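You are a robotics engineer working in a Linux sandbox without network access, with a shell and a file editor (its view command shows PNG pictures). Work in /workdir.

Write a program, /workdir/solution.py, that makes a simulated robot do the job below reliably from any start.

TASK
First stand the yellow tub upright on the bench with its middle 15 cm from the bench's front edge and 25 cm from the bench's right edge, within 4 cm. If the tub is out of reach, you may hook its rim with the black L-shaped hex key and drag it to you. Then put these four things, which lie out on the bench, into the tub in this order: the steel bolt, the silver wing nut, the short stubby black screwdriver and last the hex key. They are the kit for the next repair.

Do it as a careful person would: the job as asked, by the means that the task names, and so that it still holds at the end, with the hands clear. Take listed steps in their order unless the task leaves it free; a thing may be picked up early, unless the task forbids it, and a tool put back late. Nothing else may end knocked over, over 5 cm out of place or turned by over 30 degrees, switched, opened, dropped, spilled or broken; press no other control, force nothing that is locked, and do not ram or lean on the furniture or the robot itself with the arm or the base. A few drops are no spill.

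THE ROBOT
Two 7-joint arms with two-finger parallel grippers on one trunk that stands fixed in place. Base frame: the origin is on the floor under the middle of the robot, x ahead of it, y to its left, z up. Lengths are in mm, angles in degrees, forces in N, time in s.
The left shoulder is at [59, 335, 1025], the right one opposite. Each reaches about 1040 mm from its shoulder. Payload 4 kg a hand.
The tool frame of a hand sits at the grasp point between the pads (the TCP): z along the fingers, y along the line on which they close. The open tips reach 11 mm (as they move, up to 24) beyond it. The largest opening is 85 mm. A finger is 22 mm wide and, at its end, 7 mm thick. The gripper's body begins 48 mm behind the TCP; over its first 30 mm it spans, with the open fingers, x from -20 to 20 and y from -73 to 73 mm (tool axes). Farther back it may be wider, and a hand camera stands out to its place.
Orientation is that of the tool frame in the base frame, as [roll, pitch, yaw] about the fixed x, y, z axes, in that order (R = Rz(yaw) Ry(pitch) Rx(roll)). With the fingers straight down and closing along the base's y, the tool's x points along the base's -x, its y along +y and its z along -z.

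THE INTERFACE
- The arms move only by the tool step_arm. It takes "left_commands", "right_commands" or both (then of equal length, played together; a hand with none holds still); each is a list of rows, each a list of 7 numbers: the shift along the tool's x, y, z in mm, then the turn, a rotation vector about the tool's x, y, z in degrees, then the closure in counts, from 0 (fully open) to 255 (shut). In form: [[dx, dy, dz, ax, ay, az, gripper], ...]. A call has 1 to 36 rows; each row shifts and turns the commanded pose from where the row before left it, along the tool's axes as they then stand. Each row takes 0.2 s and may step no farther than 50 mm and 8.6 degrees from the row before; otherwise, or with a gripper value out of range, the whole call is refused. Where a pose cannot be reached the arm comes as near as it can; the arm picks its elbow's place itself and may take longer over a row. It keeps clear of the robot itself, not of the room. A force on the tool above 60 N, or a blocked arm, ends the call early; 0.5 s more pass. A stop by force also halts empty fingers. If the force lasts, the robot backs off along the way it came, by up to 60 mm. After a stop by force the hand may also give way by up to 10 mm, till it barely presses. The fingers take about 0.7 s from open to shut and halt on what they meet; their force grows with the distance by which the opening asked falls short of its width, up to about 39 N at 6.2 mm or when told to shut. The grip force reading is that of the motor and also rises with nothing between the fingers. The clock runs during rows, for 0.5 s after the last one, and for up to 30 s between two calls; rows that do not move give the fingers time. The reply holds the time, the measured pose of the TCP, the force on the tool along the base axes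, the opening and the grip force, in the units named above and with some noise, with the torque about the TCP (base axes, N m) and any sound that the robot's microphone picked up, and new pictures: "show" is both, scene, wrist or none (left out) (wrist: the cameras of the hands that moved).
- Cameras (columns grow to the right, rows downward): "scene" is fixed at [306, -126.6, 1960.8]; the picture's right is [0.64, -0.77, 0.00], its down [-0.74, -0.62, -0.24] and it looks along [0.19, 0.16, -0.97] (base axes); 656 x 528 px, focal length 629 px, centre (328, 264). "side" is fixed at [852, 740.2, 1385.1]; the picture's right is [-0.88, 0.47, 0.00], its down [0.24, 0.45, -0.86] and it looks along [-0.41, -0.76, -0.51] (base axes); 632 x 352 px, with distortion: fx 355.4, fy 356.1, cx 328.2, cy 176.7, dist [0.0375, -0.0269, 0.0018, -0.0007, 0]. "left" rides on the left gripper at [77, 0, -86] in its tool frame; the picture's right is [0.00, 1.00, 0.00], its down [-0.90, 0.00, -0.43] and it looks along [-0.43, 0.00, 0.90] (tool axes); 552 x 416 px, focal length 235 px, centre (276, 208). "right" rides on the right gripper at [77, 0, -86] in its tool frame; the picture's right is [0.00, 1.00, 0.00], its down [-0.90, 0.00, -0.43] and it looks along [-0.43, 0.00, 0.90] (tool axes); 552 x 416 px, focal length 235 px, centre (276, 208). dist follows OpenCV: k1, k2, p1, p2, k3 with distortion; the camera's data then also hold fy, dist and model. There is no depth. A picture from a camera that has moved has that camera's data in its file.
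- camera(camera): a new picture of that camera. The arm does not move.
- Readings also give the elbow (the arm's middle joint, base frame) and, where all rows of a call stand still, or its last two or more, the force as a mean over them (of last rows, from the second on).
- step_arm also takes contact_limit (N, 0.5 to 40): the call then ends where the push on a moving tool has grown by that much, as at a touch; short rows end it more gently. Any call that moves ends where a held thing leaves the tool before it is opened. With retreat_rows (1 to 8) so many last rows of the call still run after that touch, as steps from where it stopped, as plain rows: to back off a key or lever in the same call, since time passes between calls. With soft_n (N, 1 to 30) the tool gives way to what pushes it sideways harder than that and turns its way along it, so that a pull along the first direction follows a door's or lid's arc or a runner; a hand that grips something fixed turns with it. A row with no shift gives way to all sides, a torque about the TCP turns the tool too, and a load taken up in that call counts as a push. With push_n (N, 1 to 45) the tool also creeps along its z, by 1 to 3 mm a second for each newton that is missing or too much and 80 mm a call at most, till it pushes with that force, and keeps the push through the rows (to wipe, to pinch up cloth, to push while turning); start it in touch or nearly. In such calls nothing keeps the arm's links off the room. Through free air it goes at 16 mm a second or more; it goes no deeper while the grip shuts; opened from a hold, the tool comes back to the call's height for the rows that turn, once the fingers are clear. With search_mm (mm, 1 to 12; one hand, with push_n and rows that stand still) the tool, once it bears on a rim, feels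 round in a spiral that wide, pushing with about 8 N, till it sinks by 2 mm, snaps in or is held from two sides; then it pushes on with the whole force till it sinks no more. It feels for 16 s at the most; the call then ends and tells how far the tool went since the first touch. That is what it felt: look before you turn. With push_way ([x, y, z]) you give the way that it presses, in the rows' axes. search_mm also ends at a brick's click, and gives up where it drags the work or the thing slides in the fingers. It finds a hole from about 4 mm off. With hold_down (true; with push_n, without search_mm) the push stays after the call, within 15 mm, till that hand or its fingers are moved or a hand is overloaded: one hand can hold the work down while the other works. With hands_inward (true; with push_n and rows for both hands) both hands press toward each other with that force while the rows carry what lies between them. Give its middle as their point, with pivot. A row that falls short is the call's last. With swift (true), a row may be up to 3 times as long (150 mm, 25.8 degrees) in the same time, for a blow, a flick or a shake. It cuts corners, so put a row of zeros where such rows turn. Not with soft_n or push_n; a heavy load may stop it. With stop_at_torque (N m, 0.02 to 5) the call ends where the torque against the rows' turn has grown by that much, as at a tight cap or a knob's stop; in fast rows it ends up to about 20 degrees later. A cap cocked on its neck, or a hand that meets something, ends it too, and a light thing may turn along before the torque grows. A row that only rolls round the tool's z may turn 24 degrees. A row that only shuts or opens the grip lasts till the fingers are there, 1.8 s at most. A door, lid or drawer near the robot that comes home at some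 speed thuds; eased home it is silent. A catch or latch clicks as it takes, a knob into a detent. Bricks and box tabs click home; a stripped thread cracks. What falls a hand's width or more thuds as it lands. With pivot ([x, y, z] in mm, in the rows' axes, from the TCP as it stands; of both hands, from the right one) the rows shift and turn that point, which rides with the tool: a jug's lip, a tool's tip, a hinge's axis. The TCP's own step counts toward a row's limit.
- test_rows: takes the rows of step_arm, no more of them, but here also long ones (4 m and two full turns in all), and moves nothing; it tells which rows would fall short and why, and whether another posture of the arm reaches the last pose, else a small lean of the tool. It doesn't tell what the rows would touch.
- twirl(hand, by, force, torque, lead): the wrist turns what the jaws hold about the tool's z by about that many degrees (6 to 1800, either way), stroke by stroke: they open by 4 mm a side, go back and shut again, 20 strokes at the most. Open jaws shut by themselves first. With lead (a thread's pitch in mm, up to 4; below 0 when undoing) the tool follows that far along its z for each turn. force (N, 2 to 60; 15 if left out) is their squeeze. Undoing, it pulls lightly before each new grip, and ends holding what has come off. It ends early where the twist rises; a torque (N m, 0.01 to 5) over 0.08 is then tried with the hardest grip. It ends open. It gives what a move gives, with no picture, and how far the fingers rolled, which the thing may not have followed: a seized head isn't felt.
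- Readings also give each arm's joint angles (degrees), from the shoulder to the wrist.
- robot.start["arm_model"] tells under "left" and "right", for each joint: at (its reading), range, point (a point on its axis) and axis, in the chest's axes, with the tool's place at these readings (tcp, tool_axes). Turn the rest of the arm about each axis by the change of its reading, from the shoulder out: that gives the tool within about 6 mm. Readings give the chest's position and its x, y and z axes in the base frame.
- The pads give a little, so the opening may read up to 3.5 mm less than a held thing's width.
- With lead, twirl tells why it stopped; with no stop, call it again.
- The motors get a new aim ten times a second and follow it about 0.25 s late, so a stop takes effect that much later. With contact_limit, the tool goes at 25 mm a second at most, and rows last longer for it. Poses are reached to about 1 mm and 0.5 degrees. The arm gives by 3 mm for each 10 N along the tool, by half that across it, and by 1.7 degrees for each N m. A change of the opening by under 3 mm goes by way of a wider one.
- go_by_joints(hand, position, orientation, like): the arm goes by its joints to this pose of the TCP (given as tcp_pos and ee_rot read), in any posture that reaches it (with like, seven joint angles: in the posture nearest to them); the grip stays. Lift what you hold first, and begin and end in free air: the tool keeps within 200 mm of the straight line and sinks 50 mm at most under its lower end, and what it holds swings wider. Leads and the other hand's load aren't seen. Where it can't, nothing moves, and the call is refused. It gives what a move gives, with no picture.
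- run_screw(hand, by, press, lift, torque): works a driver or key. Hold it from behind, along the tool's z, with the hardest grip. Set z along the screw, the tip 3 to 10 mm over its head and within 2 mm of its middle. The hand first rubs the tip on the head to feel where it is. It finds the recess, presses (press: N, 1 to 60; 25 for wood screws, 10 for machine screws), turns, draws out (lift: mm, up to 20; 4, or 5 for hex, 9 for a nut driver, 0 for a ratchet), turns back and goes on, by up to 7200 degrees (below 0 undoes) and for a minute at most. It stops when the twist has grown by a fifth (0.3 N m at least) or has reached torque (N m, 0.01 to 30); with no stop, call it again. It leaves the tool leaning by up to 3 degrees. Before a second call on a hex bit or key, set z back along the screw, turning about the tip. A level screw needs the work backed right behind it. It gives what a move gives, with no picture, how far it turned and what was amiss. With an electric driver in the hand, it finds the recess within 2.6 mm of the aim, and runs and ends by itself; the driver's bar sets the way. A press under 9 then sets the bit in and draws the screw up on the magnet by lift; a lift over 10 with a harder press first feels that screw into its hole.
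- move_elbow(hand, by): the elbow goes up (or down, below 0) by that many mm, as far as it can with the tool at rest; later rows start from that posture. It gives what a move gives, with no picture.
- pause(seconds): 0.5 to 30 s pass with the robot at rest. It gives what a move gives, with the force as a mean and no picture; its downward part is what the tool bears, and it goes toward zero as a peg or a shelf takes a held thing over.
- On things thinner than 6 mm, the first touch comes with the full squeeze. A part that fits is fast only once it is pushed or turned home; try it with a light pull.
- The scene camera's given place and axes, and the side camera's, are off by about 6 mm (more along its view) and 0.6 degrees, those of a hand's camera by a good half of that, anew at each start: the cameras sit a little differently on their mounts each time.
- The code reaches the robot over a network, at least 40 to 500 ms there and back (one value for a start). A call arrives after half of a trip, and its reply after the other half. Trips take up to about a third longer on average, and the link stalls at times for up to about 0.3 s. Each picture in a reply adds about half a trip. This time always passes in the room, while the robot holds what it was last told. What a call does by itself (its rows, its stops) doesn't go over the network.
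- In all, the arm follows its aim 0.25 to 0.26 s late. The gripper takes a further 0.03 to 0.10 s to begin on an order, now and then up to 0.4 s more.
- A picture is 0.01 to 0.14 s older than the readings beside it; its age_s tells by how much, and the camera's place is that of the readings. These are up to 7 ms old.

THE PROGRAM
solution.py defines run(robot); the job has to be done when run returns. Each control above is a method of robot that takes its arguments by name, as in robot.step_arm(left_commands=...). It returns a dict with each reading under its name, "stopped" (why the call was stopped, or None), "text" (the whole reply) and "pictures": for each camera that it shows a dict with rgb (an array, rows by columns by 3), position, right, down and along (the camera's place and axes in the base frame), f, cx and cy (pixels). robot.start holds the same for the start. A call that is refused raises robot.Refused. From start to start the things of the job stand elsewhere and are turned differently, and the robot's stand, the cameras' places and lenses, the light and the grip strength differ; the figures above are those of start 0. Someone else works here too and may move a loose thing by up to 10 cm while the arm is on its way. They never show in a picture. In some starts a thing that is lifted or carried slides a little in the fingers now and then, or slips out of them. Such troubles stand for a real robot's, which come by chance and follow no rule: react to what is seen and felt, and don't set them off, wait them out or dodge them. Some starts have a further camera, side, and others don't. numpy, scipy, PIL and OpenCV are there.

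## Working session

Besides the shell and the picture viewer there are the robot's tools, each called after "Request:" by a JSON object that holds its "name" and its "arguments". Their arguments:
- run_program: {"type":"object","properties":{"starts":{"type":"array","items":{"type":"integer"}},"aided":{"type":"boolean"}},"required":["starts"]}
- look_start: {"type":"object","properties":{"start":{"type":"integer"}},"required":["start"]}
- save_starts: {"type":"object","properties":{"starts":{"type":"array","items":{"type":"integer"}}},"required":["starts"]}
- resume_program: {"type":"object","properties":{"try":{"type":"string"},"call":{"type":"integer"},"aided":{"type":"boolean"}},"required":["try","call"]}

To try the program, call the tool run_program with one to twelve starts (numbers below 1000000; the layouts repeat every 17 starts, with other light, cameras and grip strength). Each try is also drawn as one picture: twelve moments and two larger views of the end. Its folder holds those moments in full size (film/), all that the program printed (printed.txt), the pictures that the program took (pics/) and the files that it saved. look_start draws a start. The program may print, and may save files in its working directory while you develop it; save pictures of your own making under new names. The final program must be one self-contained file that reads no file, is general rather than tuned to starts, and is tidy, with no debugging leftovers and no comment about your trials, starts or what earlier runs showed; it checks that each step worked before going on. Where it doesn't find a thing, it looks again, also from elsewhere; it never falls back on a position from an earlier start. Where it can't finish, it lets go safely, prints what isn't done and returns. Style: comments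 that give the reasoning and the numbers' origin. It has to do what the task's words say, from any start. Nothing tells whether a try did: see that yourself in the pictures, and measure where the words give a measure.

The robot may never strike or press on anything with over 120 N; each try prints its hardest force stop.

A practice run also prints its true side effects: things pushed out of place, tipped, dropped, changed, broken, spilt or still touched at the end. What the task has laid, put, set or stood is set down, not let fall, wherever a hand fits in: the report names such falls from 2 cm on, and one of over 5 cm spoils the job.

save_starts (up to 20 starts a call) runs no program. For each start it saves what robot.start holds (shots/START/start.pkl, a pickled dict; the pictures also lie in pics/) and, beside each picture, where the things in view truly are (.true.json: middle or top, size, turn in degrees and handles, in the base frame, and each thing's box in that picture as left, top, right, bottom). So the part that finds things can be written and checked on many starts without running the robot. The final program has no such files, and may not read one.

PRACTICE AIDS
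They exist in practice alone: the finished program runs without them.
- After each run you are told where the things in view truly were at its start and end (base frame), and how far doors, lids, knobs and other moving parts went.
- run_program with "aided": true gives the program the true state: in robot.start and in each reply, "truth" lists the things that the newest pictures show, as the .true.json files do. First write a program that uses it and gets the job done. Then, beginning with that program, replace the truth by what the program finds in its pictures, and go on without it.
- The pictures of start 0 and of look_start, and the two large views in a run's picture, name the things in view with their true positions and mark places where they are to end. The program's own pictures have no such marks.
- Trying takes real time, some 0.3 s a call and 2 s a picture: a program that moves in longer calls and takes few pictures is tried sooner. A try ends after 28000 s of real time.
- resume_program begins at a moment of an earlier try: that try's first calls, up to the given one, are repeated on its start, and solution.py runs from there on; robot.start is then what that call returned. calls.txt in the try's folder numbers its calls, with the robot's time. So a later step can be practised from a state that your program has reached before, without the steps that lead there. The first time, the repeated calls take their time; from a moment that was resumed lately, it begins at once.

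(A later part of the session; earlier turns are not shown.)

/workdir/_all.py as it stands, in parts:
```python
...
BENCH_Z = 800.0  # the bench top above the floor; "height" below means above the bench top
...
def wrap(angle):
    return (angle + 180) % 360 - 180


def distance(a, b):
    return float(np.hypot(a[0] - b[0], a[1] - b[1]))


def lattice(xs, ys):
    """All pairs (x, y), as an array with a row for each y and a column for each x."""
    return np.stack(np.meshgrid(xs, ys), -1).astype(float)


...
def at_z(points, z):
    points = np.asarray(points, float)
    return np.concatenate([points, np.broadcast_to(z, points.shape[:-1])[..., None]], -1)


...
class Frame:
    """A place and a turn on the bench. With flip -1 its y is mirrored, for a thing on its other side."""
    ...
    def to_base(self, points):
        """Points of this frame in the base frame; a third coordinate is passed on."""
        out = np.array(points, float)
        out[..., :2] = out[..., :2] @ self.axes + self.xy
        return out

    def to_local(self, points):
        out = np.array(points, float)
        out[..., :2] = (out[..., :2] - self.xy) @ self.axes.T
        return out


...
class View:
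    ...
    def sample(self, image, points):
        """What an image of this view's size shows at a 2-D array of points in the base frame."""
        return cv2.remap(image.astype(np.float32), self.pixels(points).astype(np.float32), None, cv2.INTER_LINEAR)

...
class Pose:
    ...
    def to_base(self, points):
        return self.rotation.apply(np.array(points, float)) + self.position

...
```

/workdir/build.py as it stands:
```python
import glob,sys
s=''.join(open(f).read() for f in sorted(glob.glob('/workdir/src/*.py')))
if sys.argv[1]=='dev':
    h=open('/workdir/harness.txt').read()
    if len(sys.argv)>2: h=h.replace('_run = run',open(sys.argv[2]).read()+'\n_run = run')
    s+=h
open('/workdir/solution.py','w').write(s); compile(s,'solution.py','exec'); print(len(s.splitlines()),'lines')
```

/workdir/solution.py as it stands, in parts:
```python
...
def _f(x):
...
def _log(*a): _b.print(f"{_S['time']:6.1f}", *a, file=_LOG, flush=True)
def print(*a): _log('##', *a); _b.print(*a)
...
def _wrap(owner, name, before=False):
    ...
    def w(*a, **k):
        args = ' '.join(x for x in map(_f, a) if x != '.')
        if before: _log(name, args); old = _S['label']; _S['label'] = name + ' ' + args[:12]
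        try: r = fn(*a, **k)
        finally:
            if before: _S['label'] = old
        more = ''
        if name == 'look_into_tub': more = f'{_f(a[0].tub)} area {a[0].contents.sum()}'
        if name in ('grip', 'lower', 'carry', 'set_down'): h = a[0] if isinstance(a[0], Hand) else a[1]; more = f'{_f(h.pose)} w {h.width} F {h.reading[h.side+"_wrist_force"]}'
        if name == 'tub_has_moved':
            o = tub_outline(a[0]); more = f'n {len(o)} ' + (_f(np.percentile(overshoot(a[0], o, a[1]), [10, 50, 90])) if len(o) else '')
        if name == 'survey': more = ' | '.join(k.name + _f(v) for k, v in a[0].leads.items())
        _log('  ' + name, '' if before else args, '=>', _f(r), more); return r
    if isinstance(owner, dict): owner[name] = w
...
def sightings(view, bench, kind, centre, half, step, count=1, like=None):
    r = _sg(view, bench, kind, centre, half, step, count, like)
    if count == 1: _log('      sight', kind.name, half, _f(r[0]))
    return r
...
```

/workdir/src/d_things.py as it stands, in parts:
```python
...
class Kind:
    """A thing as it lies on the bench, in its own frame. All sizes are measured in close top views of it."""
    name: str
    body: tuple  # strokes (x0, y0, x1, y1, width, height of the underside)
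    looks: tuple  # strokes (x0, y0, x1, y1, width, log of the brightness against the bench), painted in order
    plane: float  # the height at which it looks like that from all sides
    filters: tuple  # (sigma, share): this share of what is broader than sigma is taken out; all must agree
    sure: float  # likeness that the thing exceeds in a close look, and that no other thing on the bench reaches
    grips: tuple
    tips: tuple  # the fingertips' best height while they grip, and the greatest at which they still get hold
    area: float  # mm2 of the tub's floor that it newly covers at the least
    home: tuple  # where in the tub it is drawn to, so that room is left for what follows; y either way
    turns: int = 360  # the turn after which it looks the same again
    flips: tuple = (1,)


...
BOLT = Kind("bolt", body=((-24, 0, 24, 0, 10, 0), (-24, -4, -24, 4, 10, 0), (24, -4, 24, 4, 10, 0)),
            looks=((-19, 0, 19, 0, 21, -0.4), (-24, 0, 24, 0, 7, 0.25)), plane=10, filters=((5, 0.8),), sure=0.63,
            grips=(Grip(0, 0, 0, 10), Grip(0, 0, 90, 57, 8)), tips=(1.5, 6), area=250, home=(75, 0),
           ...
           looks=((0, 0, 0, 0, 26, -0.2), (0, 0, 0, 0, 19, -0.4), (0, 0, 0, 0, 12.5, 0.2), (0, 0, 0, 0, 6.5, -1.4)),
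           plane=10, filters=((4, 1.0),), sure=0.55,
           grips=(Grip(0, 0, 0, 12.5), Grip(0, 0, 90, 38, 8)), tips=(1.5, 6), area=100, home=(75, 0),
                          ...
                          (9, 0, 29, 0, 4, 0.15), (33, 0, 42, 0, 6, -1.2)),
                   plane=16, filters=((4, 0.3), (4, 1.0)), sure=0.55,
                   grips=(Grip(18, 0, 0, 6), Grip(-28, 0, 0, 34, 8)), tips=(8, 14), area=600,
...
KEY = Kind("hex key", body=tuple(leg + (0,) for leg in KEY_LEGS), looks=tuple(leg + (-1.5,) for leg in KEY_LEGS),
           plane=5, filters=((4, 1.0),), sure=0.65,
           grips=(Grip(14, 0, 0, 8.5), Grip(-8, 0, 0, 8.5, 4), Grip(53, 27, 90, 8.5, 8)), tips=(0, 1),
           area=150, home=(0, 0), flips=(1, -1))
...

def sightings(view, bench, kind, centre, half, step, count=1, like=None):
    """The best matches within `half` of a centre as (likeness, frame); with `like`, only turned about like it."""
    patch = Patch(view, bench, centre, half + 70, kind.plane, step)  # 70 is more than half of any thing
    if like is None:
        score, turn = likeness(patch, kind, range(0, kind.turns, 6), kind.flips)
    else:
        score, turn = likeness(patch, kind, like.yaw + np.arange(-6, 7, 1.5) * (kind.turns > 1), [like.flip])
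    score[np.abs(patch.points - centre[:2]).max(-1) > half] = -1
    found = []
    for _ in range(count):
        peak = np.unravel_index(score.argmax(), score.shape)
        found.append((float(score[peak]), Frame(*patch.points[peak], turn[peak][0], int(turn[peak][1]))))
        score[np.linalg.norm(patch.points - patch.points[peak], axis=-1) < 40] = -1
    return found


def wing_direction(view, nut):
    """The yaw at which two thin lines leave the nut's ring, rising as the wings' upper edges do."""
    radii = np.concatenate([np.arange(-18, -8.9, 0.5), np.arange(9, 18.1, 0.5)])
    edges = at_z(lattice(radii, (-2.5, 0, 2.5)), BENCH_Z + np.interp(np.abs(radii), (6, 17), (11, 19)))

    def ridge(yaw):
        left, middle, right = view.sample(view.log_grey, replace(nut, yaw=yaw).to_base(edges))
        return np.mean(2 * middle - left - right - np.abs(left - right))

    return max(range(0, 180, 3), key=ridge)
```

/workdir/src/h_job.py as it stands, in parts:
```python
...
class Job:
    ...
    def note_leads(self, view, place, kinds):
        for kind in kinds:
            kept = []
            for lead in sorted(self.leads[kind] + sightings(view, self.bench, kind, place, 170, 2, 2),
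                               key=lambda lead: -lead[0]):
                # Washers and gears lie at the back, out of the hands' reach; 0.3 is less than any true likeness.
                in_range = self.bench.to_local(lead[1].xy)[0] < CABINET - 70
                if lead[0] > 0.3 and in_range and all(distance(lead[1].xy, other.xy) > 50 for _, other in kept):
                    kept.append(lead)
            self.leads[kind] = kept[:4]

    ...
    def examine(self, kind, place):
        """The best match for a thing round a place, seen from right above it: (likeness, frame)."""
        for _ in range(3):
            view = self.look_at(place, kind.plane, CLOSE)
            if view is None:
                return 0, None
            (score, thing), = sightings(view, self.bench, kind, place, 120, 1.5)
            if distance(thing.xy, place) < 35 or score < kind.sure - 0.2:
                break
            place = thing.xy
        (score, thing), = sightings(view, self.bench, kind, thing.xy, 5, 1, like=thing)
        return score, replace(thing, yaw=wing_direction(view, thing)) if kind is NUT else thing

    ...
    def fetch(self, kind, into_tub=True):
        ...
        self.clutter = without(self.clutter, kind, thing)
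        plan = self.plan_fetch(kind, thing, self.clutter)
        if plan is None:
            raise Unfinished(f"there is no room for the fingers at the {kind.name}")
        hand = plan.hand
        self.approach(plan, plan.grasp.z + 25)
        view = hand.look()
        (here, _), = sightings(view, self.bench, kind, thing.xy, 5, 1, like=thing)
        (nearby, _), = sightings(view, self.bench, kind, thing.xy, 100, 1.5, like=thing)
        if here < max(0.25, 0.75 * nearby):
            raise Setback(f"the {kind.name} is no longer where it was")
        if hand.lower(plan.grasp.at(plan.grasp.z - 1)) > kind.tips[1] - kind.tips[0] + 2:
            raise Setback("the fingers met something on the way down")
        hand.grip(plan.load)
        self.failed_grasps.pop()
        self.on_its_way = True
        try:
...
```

```bash
cd /workdir; python3 - <<'E'
p='src/d_things.py'; s=open(p).read()
old=s[s.index("def wing_direction"):]
new='''def wing_direction(view, nut):
    """The yaw of the nut's wings. Their thin edges hardly show, but each ends in a glint, about 18 mm high."""
    radii = np.arange(12, 19.1, 0.5)
    wing = at_z(lattice(radii, (-3, 0, 3)), BENCH_Z + np.interp(radii, (6, 17), (11, 19)))

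    def glint(yaw):
        left, middle, right = view.sample(view.log_grey, replace(nut, yaw=yaw).to_base(wing))
        return np.maximum(middle - np.maximum(left, right), 0).mean() + 0.002

    return max(range(0, 180, 3), key=lambda yaw: glint(yaw) * glint(yaw + 180))
'''
s=s.replace(old,new)
s=s.replace("    sure: float","    step: float  # of the lattice on which it is sought: a quarter of its finest telling feature\n    sure: float")
s=s.replace("filters=((5, 0.8),), sure","filters=((5, 0.8),), step=1.5, sure")
s=s.replace("plane=10, filters=((4, 1.0),), sure","plane=10, filters=((4, 1.0),), step=1, sure")
s=s.replace("(4, 1.0)), sure=0.55","(4, 1.0)), step=1.5, sure=0.55")
s=s.replace("plane=5, filters=((4, 1.0),), sure","plane=5, filters=((4, 1.0),), step=2, sure")
s=s.replace("def sightings(view, bench, kind, centre, half, step, count=1, like=None):","def sightings(view, bench, kind, centre, half, count=1, like=None):")
s=s.replace('''"""The best matches within `half` of a centre as (likeness, frame); with `like`, only turned about like it."""
''','''"""The best matches within `half` of a centre as (likeness, frame); with `like`, finely and turned like it."""
    step = kind.step if like is None else 1
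''')
open(p,'w').write(s)
p='src/h_job.py'; s=open(p).read()
s=s.replace("place, 170, 2, 2)","place, 170, 2)").replace("place, 120, 1.5)","place, 120)").replace("thing.xy, 5, 1, like","thing.xy, 5, like").replace("thing.xy, 100, 1.5, like","thing.xy, 100, like")
open(p,'w').write(s)
s=open('harness.txt').read()
s=s.replace("half, step, count=1","half, count=1").replace("half, step, count, like","half, count, like")
s=s.replace("if name == 'survey': more = ' | '.join(k.name + _f(v) for k, v in a[0].leads.items())","""if name == 'survey':
            for k, v in a[0].leads.items(): _log('      leads', k.name, _f(v))""")
s=s.replace("        if name == 'tub_has_moved':","""        if name == 'examine' and r[1] is not None:
            t = _S.get('now', {}).get({'screwdriver': 'stubby screwdriver', 'hex key': 'large hex key'}.get(a[1].name, a[1].name))
            if t:
                c = r[1].to_base([0, 17.5]) if a[1] is KEY else r[1].xy; m = 1 if a[1].turns == 360 else 2
                more = f"ERR {a[1].name} {_f(Frame(*t['centre'][:2], t['yaw']).to_local(c))} {wrap(m * (r[1].yaw - t['yaw'])) / m:.0f} tilt {t['tilt']}"
        if name == 'look_into_tub' and 'parts tub' in _S.get('now', {}):
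            t = _S['now']['parts tub']; more += f" ERR {distance(t['centre'], a[0].tub.xy):.1f} {wrap(a[0].tub.yaw + 90 - t['yaw']):.0f} at {_f(a[0].bench.to_local(a[0].tub.xy))}"
        if name == 'tub_has_moved':""")
open('harness.txt','w').write(s)
E
cat > sum2.py <<'E'
import sys,re
for run in sys.argv[1:]:
    L=open(run+'/log.txt').read().split('\n'); print('=====',run,[l for l in L if 'real' in l][-1:])
    line=''
    for i,l in enumerate(L):
        t=l[:6].strip(); b=l[7:].strip(); o=None
        if b.startswith('refine_corner'): o='corner '+b.split('=>')[1].strip()
        elif b.startswith('leads'): o=b.split()[1][:4]+' '+'/'.join(re.findall(r'\[(\d\.\d+) ',b)[:2])
        elif b.startswith('look_into_tub  =>'):
            m=re.match(r'look_into_tub  => (\S+) \S+ area (\d+)(.*)',b); o=f'tub(mis {m[1]} A{m[2]}{m[3]})'
        elif b.startswith('examine  =>'): o='ex '+re.sub(r'F\(.*?\)\]| tilt 0','',b[13:])
        elif b.startswith(('plan_fetch','plan_tub')):
            m=re.search(r'Plan\((\S+) (\w)\w+ P\(.*?,.*?,(.*?)\|.*?,(.*?),(.*?)\) open (\S+) w (\S+) -> (?:P\(.*?,.*?,(.*?)\||None)',b)
            o='plan None' if not m else f'plan {m[1]} {m[2]} lean {m[4]},{m[5]} w{m[7]}/{m[6]} dz {"None" if m[8] is None else round(float(m[8])-float(m[3]))}'
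        elif b.startswith('sight') and ' 100 [' in b: o='low '+re.search(r'\[(\S+)',L[i-1])[1]+'/'+re.search(r'\[(\S+)',b)[1]
        elif b.startswith('tub_has_moved'): o='mv '+(b.split()[-1].strip(']'))
        elif b.startswith('grip'): o='grip '+re.search(r' w (\S+)',b)[1]
        elif b.startswith('lower') and float(b.split('=>')[1].split()[0])>2: o='low@'+b.split('=>')[1].split()[0]
        elif b.startswith('REPLY') and "['touch']" not in b: o='!!'+b[:160]
        elif b.startswith('##'): o=b if 'is in the tub' not in b else 'IN'
        elif b.startswith(('fetch ','move_tub','lay_aside')) and '=>' not in b: print(line); line=t+' '+b.upper()+':'
        elif 'Traceback' in l: o='\n'.join(L[i:])
        if o: line+=' '+o+';'
    print(line)
E
python3 build.py dev
```

```text
1382 lines
```

Request:
{"name": "run_program", "arguments": {"starts": [16,14,15,6,9,10], "aided": true}}

```text
start 16: the program ran to its end; ended at 271 s after 133 calls; force stops 0; side effects: none; picture: runs/011_start16/film.png
truly, at the start (base frame, mm): parts tub middle [513.0, -767.0, 835.0], turned -135.0 degrees; work bench top [955.0, -177.0, 800.0], turned -135.0 degrees; bolt middle [492.0, -383.0, 809.0], turned -127.0 degrees; wing nut middle [571.0, -336.0, 810.0], turned 135.0 degrees; stubby screwdriver middle [336.0, -644.0, 816.0], turned -89.0 degrees; large hex key middle [553.0, -150.0, 804.0], turned 157.0 degrees; fan lock ring middle [700.0, -311.0, 808.0], turned to 360.0 degrees (shut 0.0, open 360.0); fan plug middle [694.0, -319.0, 807.0], turned -34.0 degrees; pencil middle [554.0, -641.0, 804.0], turned -49.0 degrees; heater plug middle [885.0, -195.0, 832.0], turned 59.0 degrees; heater lock ring middle [892.0, -188.0, 832.0],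 turned to 0.0 degrees (shut 0.0, open 360.0); fan lead middle [636.0, -540.0, 802.0]
truly, at the end (base frame, mm): parts tub middle [350.0, -435.0, 835.0], turned -164.0 degrees; bolt middle [333.0, -383.0, 813.0], turned -165.0 degrees; wing nut middle [343.0, -409.0, 814.0], turned -165.0 degrees; stubby screwdriver middle [356.0, -468.0, 820.0], turned -121.0 degrees; large hex key middle [352.0, -424.0, 825.0], turned -111.0 degrees; pencil middle [554.0, -641.0, 804.0], turned -49.0 degrees; fan lead middle [636.0, -540.0, 802.0]
truly, parts that move: fan lock ring turns from 0 (shut) to 360 (open) degrees: 360 at the start, 360 to 360 on the way, 360 at the end; heater lock ring turns from 0 (shut) to 360 (open) degrees: 0 at the start, 0 to 0 on the way, 0 at the end; fan rotor turns from 0 (shut) to 360 (open) degrees: -0 at the start, -0 to -0 on the way, -0 at the end; sensor housing slides from 0 (shut) to 0 (open) mm: 0 at the start, 0 to 0 on the way, 0 at the end; bottom right small parts cabinet drawer slides from 0 (shut) to 125 (open) mm: 0 at the start, 0 to 0 on the way, 0 at the end; third right small parts cabinet drawer slides from 0 (shut) to 125 (open) mm: 0 at the start, 0 to 0 on the way, 0 at the end
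The bolt is in the tub.
The wing nut is in the tub.
The screwdriver is in the tub.
The hex key is in the tub.
The tub stands at its place with the kit in it.

start 14: the program ran to its end; ended at 310 s after 133 calls; force stops 0; side effects: none; picture: runs/011_start14/film.png
truly, at the start (base frame, mm): parts tub middle [780.0, -176.0, 835.0], turned 54.0 degrees; bolt middle [660.0, -34.0, 809.0], turned 33.0 degrees; wing nut middle [569.0, 250.0, 810.0], turned 42.0 degrees; stubby screwdriver middle [504.0, -194.0, 816.0], turned -51.0 degrees; large hex key middle [501.0, 363.0, 804.0], turned -124.0 degrees
truly, at the end (base frame, mm): parts tub middle [512.0, -1.0, 835.0], turned 151.0 degrees; bolt middle [520.0, 23.0, 813.0], turned 71.0 degrees; wing nut middle [552.0, 32.0, 814.0], turned -33.0 degrees; stubby screwdriver middle [500.0, -14.0, 826.0], turned 68.0 degrees; large hex key middle [511.0, -4.0, 809.0], turned 83.0 degrees
truly, parts that move: fan lock ring turns from 0 (shut) to 360 (open) degrees: 360 at the start, 360 to 360 on the way, 360 at the end; fan rotor turns from 0 (shut) to 360 (open) degrees: -0 at the start, -0 to -0 on the way, -0 at the end; bottom third small parts cabinet drawer slides from 0 (shut) to 125 (open) mm: 0 at the start, 0 to 0 on the way, 0 at the end; bottom right small parts cabinet drawer slides from 0 (shut) to 125 (open) mm: 0 at the start, 0 to 0 on the way, 0 at the end; third third small parts cabinet drawer slides from 0 (shut) to 125 (open) mm: 0 at the start, 0 to 0 on the way, 0 at the end; third right small parts cabinet drawer slides from 0 (shut) to 125 (open) mm: 0 at the start, 0 to 0 on the way, 0 at the end; unit button slides from 0 (shut) to 2 (open) mm: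 -0 at the start, -0 to -0 on the way, -0 at the end; sensor housing slides from 0 (shut) to 0 (open) mm: 0 at the start, 0 to 0 on the way, 0 at the end
The bolt is in the tub.
The wing nut is in the tub.
The screwdriver is in the tub.
The hex key is in the tub.
The tub stands at its place with the kit in it.

start 15: the program ran to its end; ended at 385 s after 201 calls; force stops 0; side effects: none; picture: runs/011_start15/film.png
truly, at the start (base frame, mm): parts tub middle [768.0, -230.0, 835.0], turned -90.0 degrees; bolt middle [408.0, -67.0, 809.0], turned 91.0 degrees; wing nut middle [581.0, 174.0, 810.0], turned -150.0 degrees; stubby screwdriver middle [471.0, -292.0, 816.0], turned -62.0 degrees; large hex key middle [441.0, 203.0, 804.0], turned -140.0 degrees; pencil middle [708.0, -112.0, 804.0], turned -4.0 degrees
truly, at the end (base frame, mm): parts tub middle [522.0, -101.0, 835.0], turned 0.0 degrees; bolt middle [524.0, -153.0, 813.0], turned 9.0 degrees; wing nut middle [518.0, -125.0, 814.0], turned 169.0 degrees; stubby screwdriver middle [522.0, -79.0, 820.0], turned -131.0 degrees; large hex key middle [523.0, -89.0, 815.0], turned -70.0 degrees
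truly, parts that move: fan lock ring turns from 0 (shut) to 360 (open) degrees: 360 at the start, 360 to 360 on the way, 360 at the end; fan rotor turns from 0 (shut) to 360 (open) degrees: -0 at the start, -0 to -0 on the way, -0 at the end; heater lock ring turns from 0 (shut) to 360 (open) degrees: 0 at the start, 0 to 0 on the way, 0 at the end; power button slides from 0 (shut) to 1 (open) mm: -0 at the start, -0 to -0 on the way, -0 at the end; settings button slides from 0 (shut) to 1 (open) mm: -0 at the start, -0 to -0 on the way, -0 at the end; down arrow button slides from 0 (shut) to 1 (open) mm: -0 at the start, -0 to -0 on the way, -0 at the end; up arrow button slides from 0 (shut) to 1 (open) mm: -0 at the start, -0 to -0 on the way, -0 at the end; sensor housing slides from 0 (shut) to 0 (open) mm: 0 at the start, 0 to 0 on the way, 0 at the end
The bolt is in the tub.
The wing nut is in the tub.
Looking again, because the screwdriver is no longer where it was.
Looking again, because the fingers halted at 0.0 mm instead of 6 mm.
Looking again, because the fingers halted at 0.4 mm instead of 6 mm.
The screwdriver is in the tub.
The hex key is in the tub.
The tub stands at its place with the kit in it.

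start 6: the program ran to its end; ended at 388 s after 185 calls; force stops 0; side effects: none; picture: runs/011_start6/film.png
truly, at the start (base frame, mm): parts tub middle [848.0, -176.0, 835.0], turned 89.0 degrees; work bench top [800.0, 600.0, 800.0], turned -90.0 degrees; bolt middle [693.0, -77.0, 809.0], turned -58.0 degrees; wing nut middle [517.0, 276.0, 810.0], turned -107.0 degrees; stubby screwdriver middle [515.0, -149.0, 816.0], turned 80.0 degrees; large hex key middle [630.0, 249.0, 804.0], turned -164.0 degrees; fan plug middle [716.0, 314.0, 807.0], turned 11.0 degrees; fan lock ring middle [715.0, 325.0, 808.0], turned to 360.0 degrees (shut 0.0, open 360.0)
truly, at the end (base frame, mm): parts tub middle [548.0, 9.0, 835.0], turned 70.0 degrees; work bench top [800.0, 600.0, 800.0], turned -90.0 degrees; bolt middle [596.0, -12.0, 813.0], turned 59.0 degrees; wing nut middle [573.0, 6.0, 815.0], turned 90.0 degrees; stubby screwdriver middle [531.0, 16.0, 822.0], turned -16.0 degrees; large hex key middle [564.0, 6.0, 809.0], turned -174.0 degrees
truly, parts that move: fan lock ring turns from 0 (shut) to 360 (open) degrees: 360 at the start, 360 to 360 on the way, 360 at the end; fan rotor turns from 0 (shut) to 360 (open) degrees: -0 at the start, -0 to -0 on the way, -0 at the end; bottom third small parts cabinet drawer slides from 0 (shut) to 125 (open) mm: 0 at the start, 0 to 0 on the way, 0 at the end; bottom right small parts cabinet drawer slides from 0 (shut) to 125 (open) mm: 0 at the start, 0 to 0 on the way, 0 at the end; heater lock ring turns from 0 (shut) to 360 (open) degrees: 0 at the start, 0 to 0 on the way, 0 at the end; unit button slides from 0 (shut) to 2 (open) mm: -0 at the start, -0 to -0 on the way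, -0 at the end; sensor housing slides from 0 (shut) to 0 (open) mm: 0 at the start, 0 to 0 on the way, 0 at the end; power button slides from 0 (shut) to 1 (open) mm: -0 at the start, -0 to -0 on the way, -0 at the end
The bolt is in the tub.
Looking again, because the wing nut is no longer where it was.
The wing nut is in the tub.
Looking again, because the fingers halted at 0.0 mm instead of 6 mm.
Looking again, because the fingers halted at 0.1 mm instead of 6 mm.
The screwdriver is in the tub.
The hex key is in the tub.
The tub stands at its place with the kit in it.

start 9: the program ran to its end; ended at 543 s after 267 calls; force stops 0; side effects: pencil was pushed out of place; picture: runs/011_start9/film.png
truly, at the start (base frame, mm): parts tub middle [762.0, -212.0, 835.0], turned 104.0 degrees; work bench top [750.0, 550.0, 800.0], turned -90.0 degrees; bolt middle [459.0, 64.0, 809.0], turned -2.0 degrees; wing nut middle [397.0, 300.0, 810.0], turned -122.0 degrees; stubby screwdriver middle [445.0, -254.0, 816.0], turned 25.0 degrees; large hex key middle [446.0, 190.0, 804.0], turned 175.0 degrees; fan plug middle [666.0, 264.0, 807.0], turned 11.0 degrees
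truly, at the end (base frame, mm): parts tub middle [516.0, -62.0, 835.0], turned 111.0 degrees; work bench top [750.0, 550.0, 800.0], turned -90.0 degrees; bolt middle [568.0, -38.0, 813.0], turned -70.0 degrees; wing nut middle [541.0, -50.0, 814.0], turned 110.0 degrees; stubby screwdriver middle [500.0, -65.0, 814.0], turned 20.0 degrees; large hex key middle [510.0, -62.0, 809.0], turned 42.0 degrees
truly, parts that move: fan rotor turns from 0 (shut) to 360 (open) degrees: -0 at the start, -0 to -0 on the way, -0 at the end; bottom third small parts cabinet drawer slides from 0 (shut) to 125 (open) mm: 0 at the start, 0 to 0 on the way, 0 at the end; bottom right small parts cabinet drawer slides from 0 (shut) to 125 (open) mm: 0 at the start, 0 to 0 on the way, 0 at the end; third third small parts cabinet drawer slides from 0 (shut) to 125 (open) mm: 0 at the start, 0 to 0 on the way, 0 at the end; third right small parts cabinet drawer slides from 0 (shut) to 125 (open) mm: 0 at the start, 0 to 0 on the way, 0 at the end; fan lock ring turns from 0 (shut) to 360 (open) degrees: 360 at the start, 360 to 360 on the way, 360 at the end; unit button slides from 0 (shut) to 2 (open) mm: -0 at the start, -0 to -0 on the way, -0 at the end; sensor housing slides from 0 (shut) to 0 (open) mm: 0 at the start, 0 to 0 on the way, 0 at the end
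The bolt is in the tub.
The wing nut is in the tub.
Looking again, because the load slipped out of the fingers.
Looking again, because the fingers halted at 0.1 mm instead of 6 mm.
Looking again, because the fingers halted at 0.1 mm instead of 6 mm.
Looking again, because the fingers halted at 0.0 mm instead of 6 mm.
Looking again, because the load slipped out of the fingers.
Looking again, because the load slipped out of the fingers.
The screwdriver is in the tub.
Looking again, because the load slipped out of the fingers.
The hex key is in the tub.
The tub stands at its place with the kit in it.

start 10: the program ran to its end; ended at 684 s after 397 calls; force stops 0; side effects: none; picture: runs/011_start10/film.png
truly, at the start (base frame, mm): parts tub middle [784.0, -215.0, 835.0], turned 176.0 degrees; bolt middle [776.0, 287.0, 809.0], turned -173.0 degrees; wing nut middle [521.0, 271.0, 810.0], turned 137.0 degrees; stubby screwdriver middle [454.0, -240.0, 816.0], turned -103.0 degrees; large hex key middle [640.0, 135.0, 804.0], turned -138.0 degrees
truly, at the end (base frame, mm): parts tub middle [554.0, -53.0, 835.0], turned 161.0 degrees; bolt middle [570.0, 2.0, 813.0], turned 162.0 degrees; wing nut middle [568.0, -29.0, 814.0], turned 161.0 degrees; stubby screwdriver middle [549.0, -76.0, 820.0], turned 110.0 degrees; large hex key middle [563.0, 119.0, 804.0], turned 158.0 degrees
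truly, parts that move: fan lock ring turns from 0 (shut) to 360 (open) degrees: 360 at the start, 360 to 360 on the way, 360 at the end; fan rotor turns from 0 (shut) to 360 (open) degrees: -0 at the start, -0 to -0 on the way, -0 at the end; bottom third small parts cabinet drawer slides from 0 (shut) to 125 (open) mm: 0 at the start, 0 to 0 on the way, 0 at the end; bottom right small parts cabinet drawer slides from 0 (shut) to 125 (open) mm: 0 at the start, 0 to 0 on the way, 0 at the end; third third small parts cabinet drawer slides from 0 (shut) to 125 (open) mm: 0 at the start, 0 to 0 on the way, 0 at the end; heater lock ring turns from 0 (shut) to 360 (open) degrees: 0 at the start, 0 to 0 on the way, 0 at the end; sensor housing slides from 0 (shut) to 0 (open) mm: 0 at the start, 0 to 0 on the way, 0 at the end; power button slides from 0 (shut) to 1 (open) mm: -0 at the start, -0 to -0 on the way, -0 at the end
Looking again, because the bolt is no longer where it was.
Looking again, because the bolt is no longer where it was.
The bolt is in the tub.
The wing nut is in the tub.
The screwdriver is in the tub.
Looking again, because the left arm did not reach its pose.
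Looking again, because the left arm did not reach its pose.
Looking again, because the left arm did not reach its pose.
Looking again, because the left arm did not reach its pose.
Looking again, because the left arm did not reach its pose.
Looking again, because the left arm did not reach its pose.
Looking again, because the left arm did not reach its pose.
Looking again, because the left arm did not reach its pose.
Looking again, because the left arm did not reach its pose.
Looking again, because the left arm did not reach its pose.
Looking again, because the left arm did not reach its pose.
Looking again, because the left arm did not reach its pose.
Looking again, because the left arm did not reach its pose.
Looking again, because the left arm did not reach its pose.
Looking again, because the left arm did not reach its pose.
Looking again, because the left arm did not reach its pose.
Looking again, because the left arm did not reach its pose.
Looking again, because the left arm did not reach its pose.
Looking again, because the left arm did not reach its pose.
Looking again, because the left arm did not reach its pose.
Looking again, because the left arm did not reach its pose.
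Looking again, because the left arm did not reach its pose.
Looking again, because the left arm did not reach its pose.
Looking again, because the left arm did not reach its pose.
Not done, because there were too many setbacks: packing the hex key.
```

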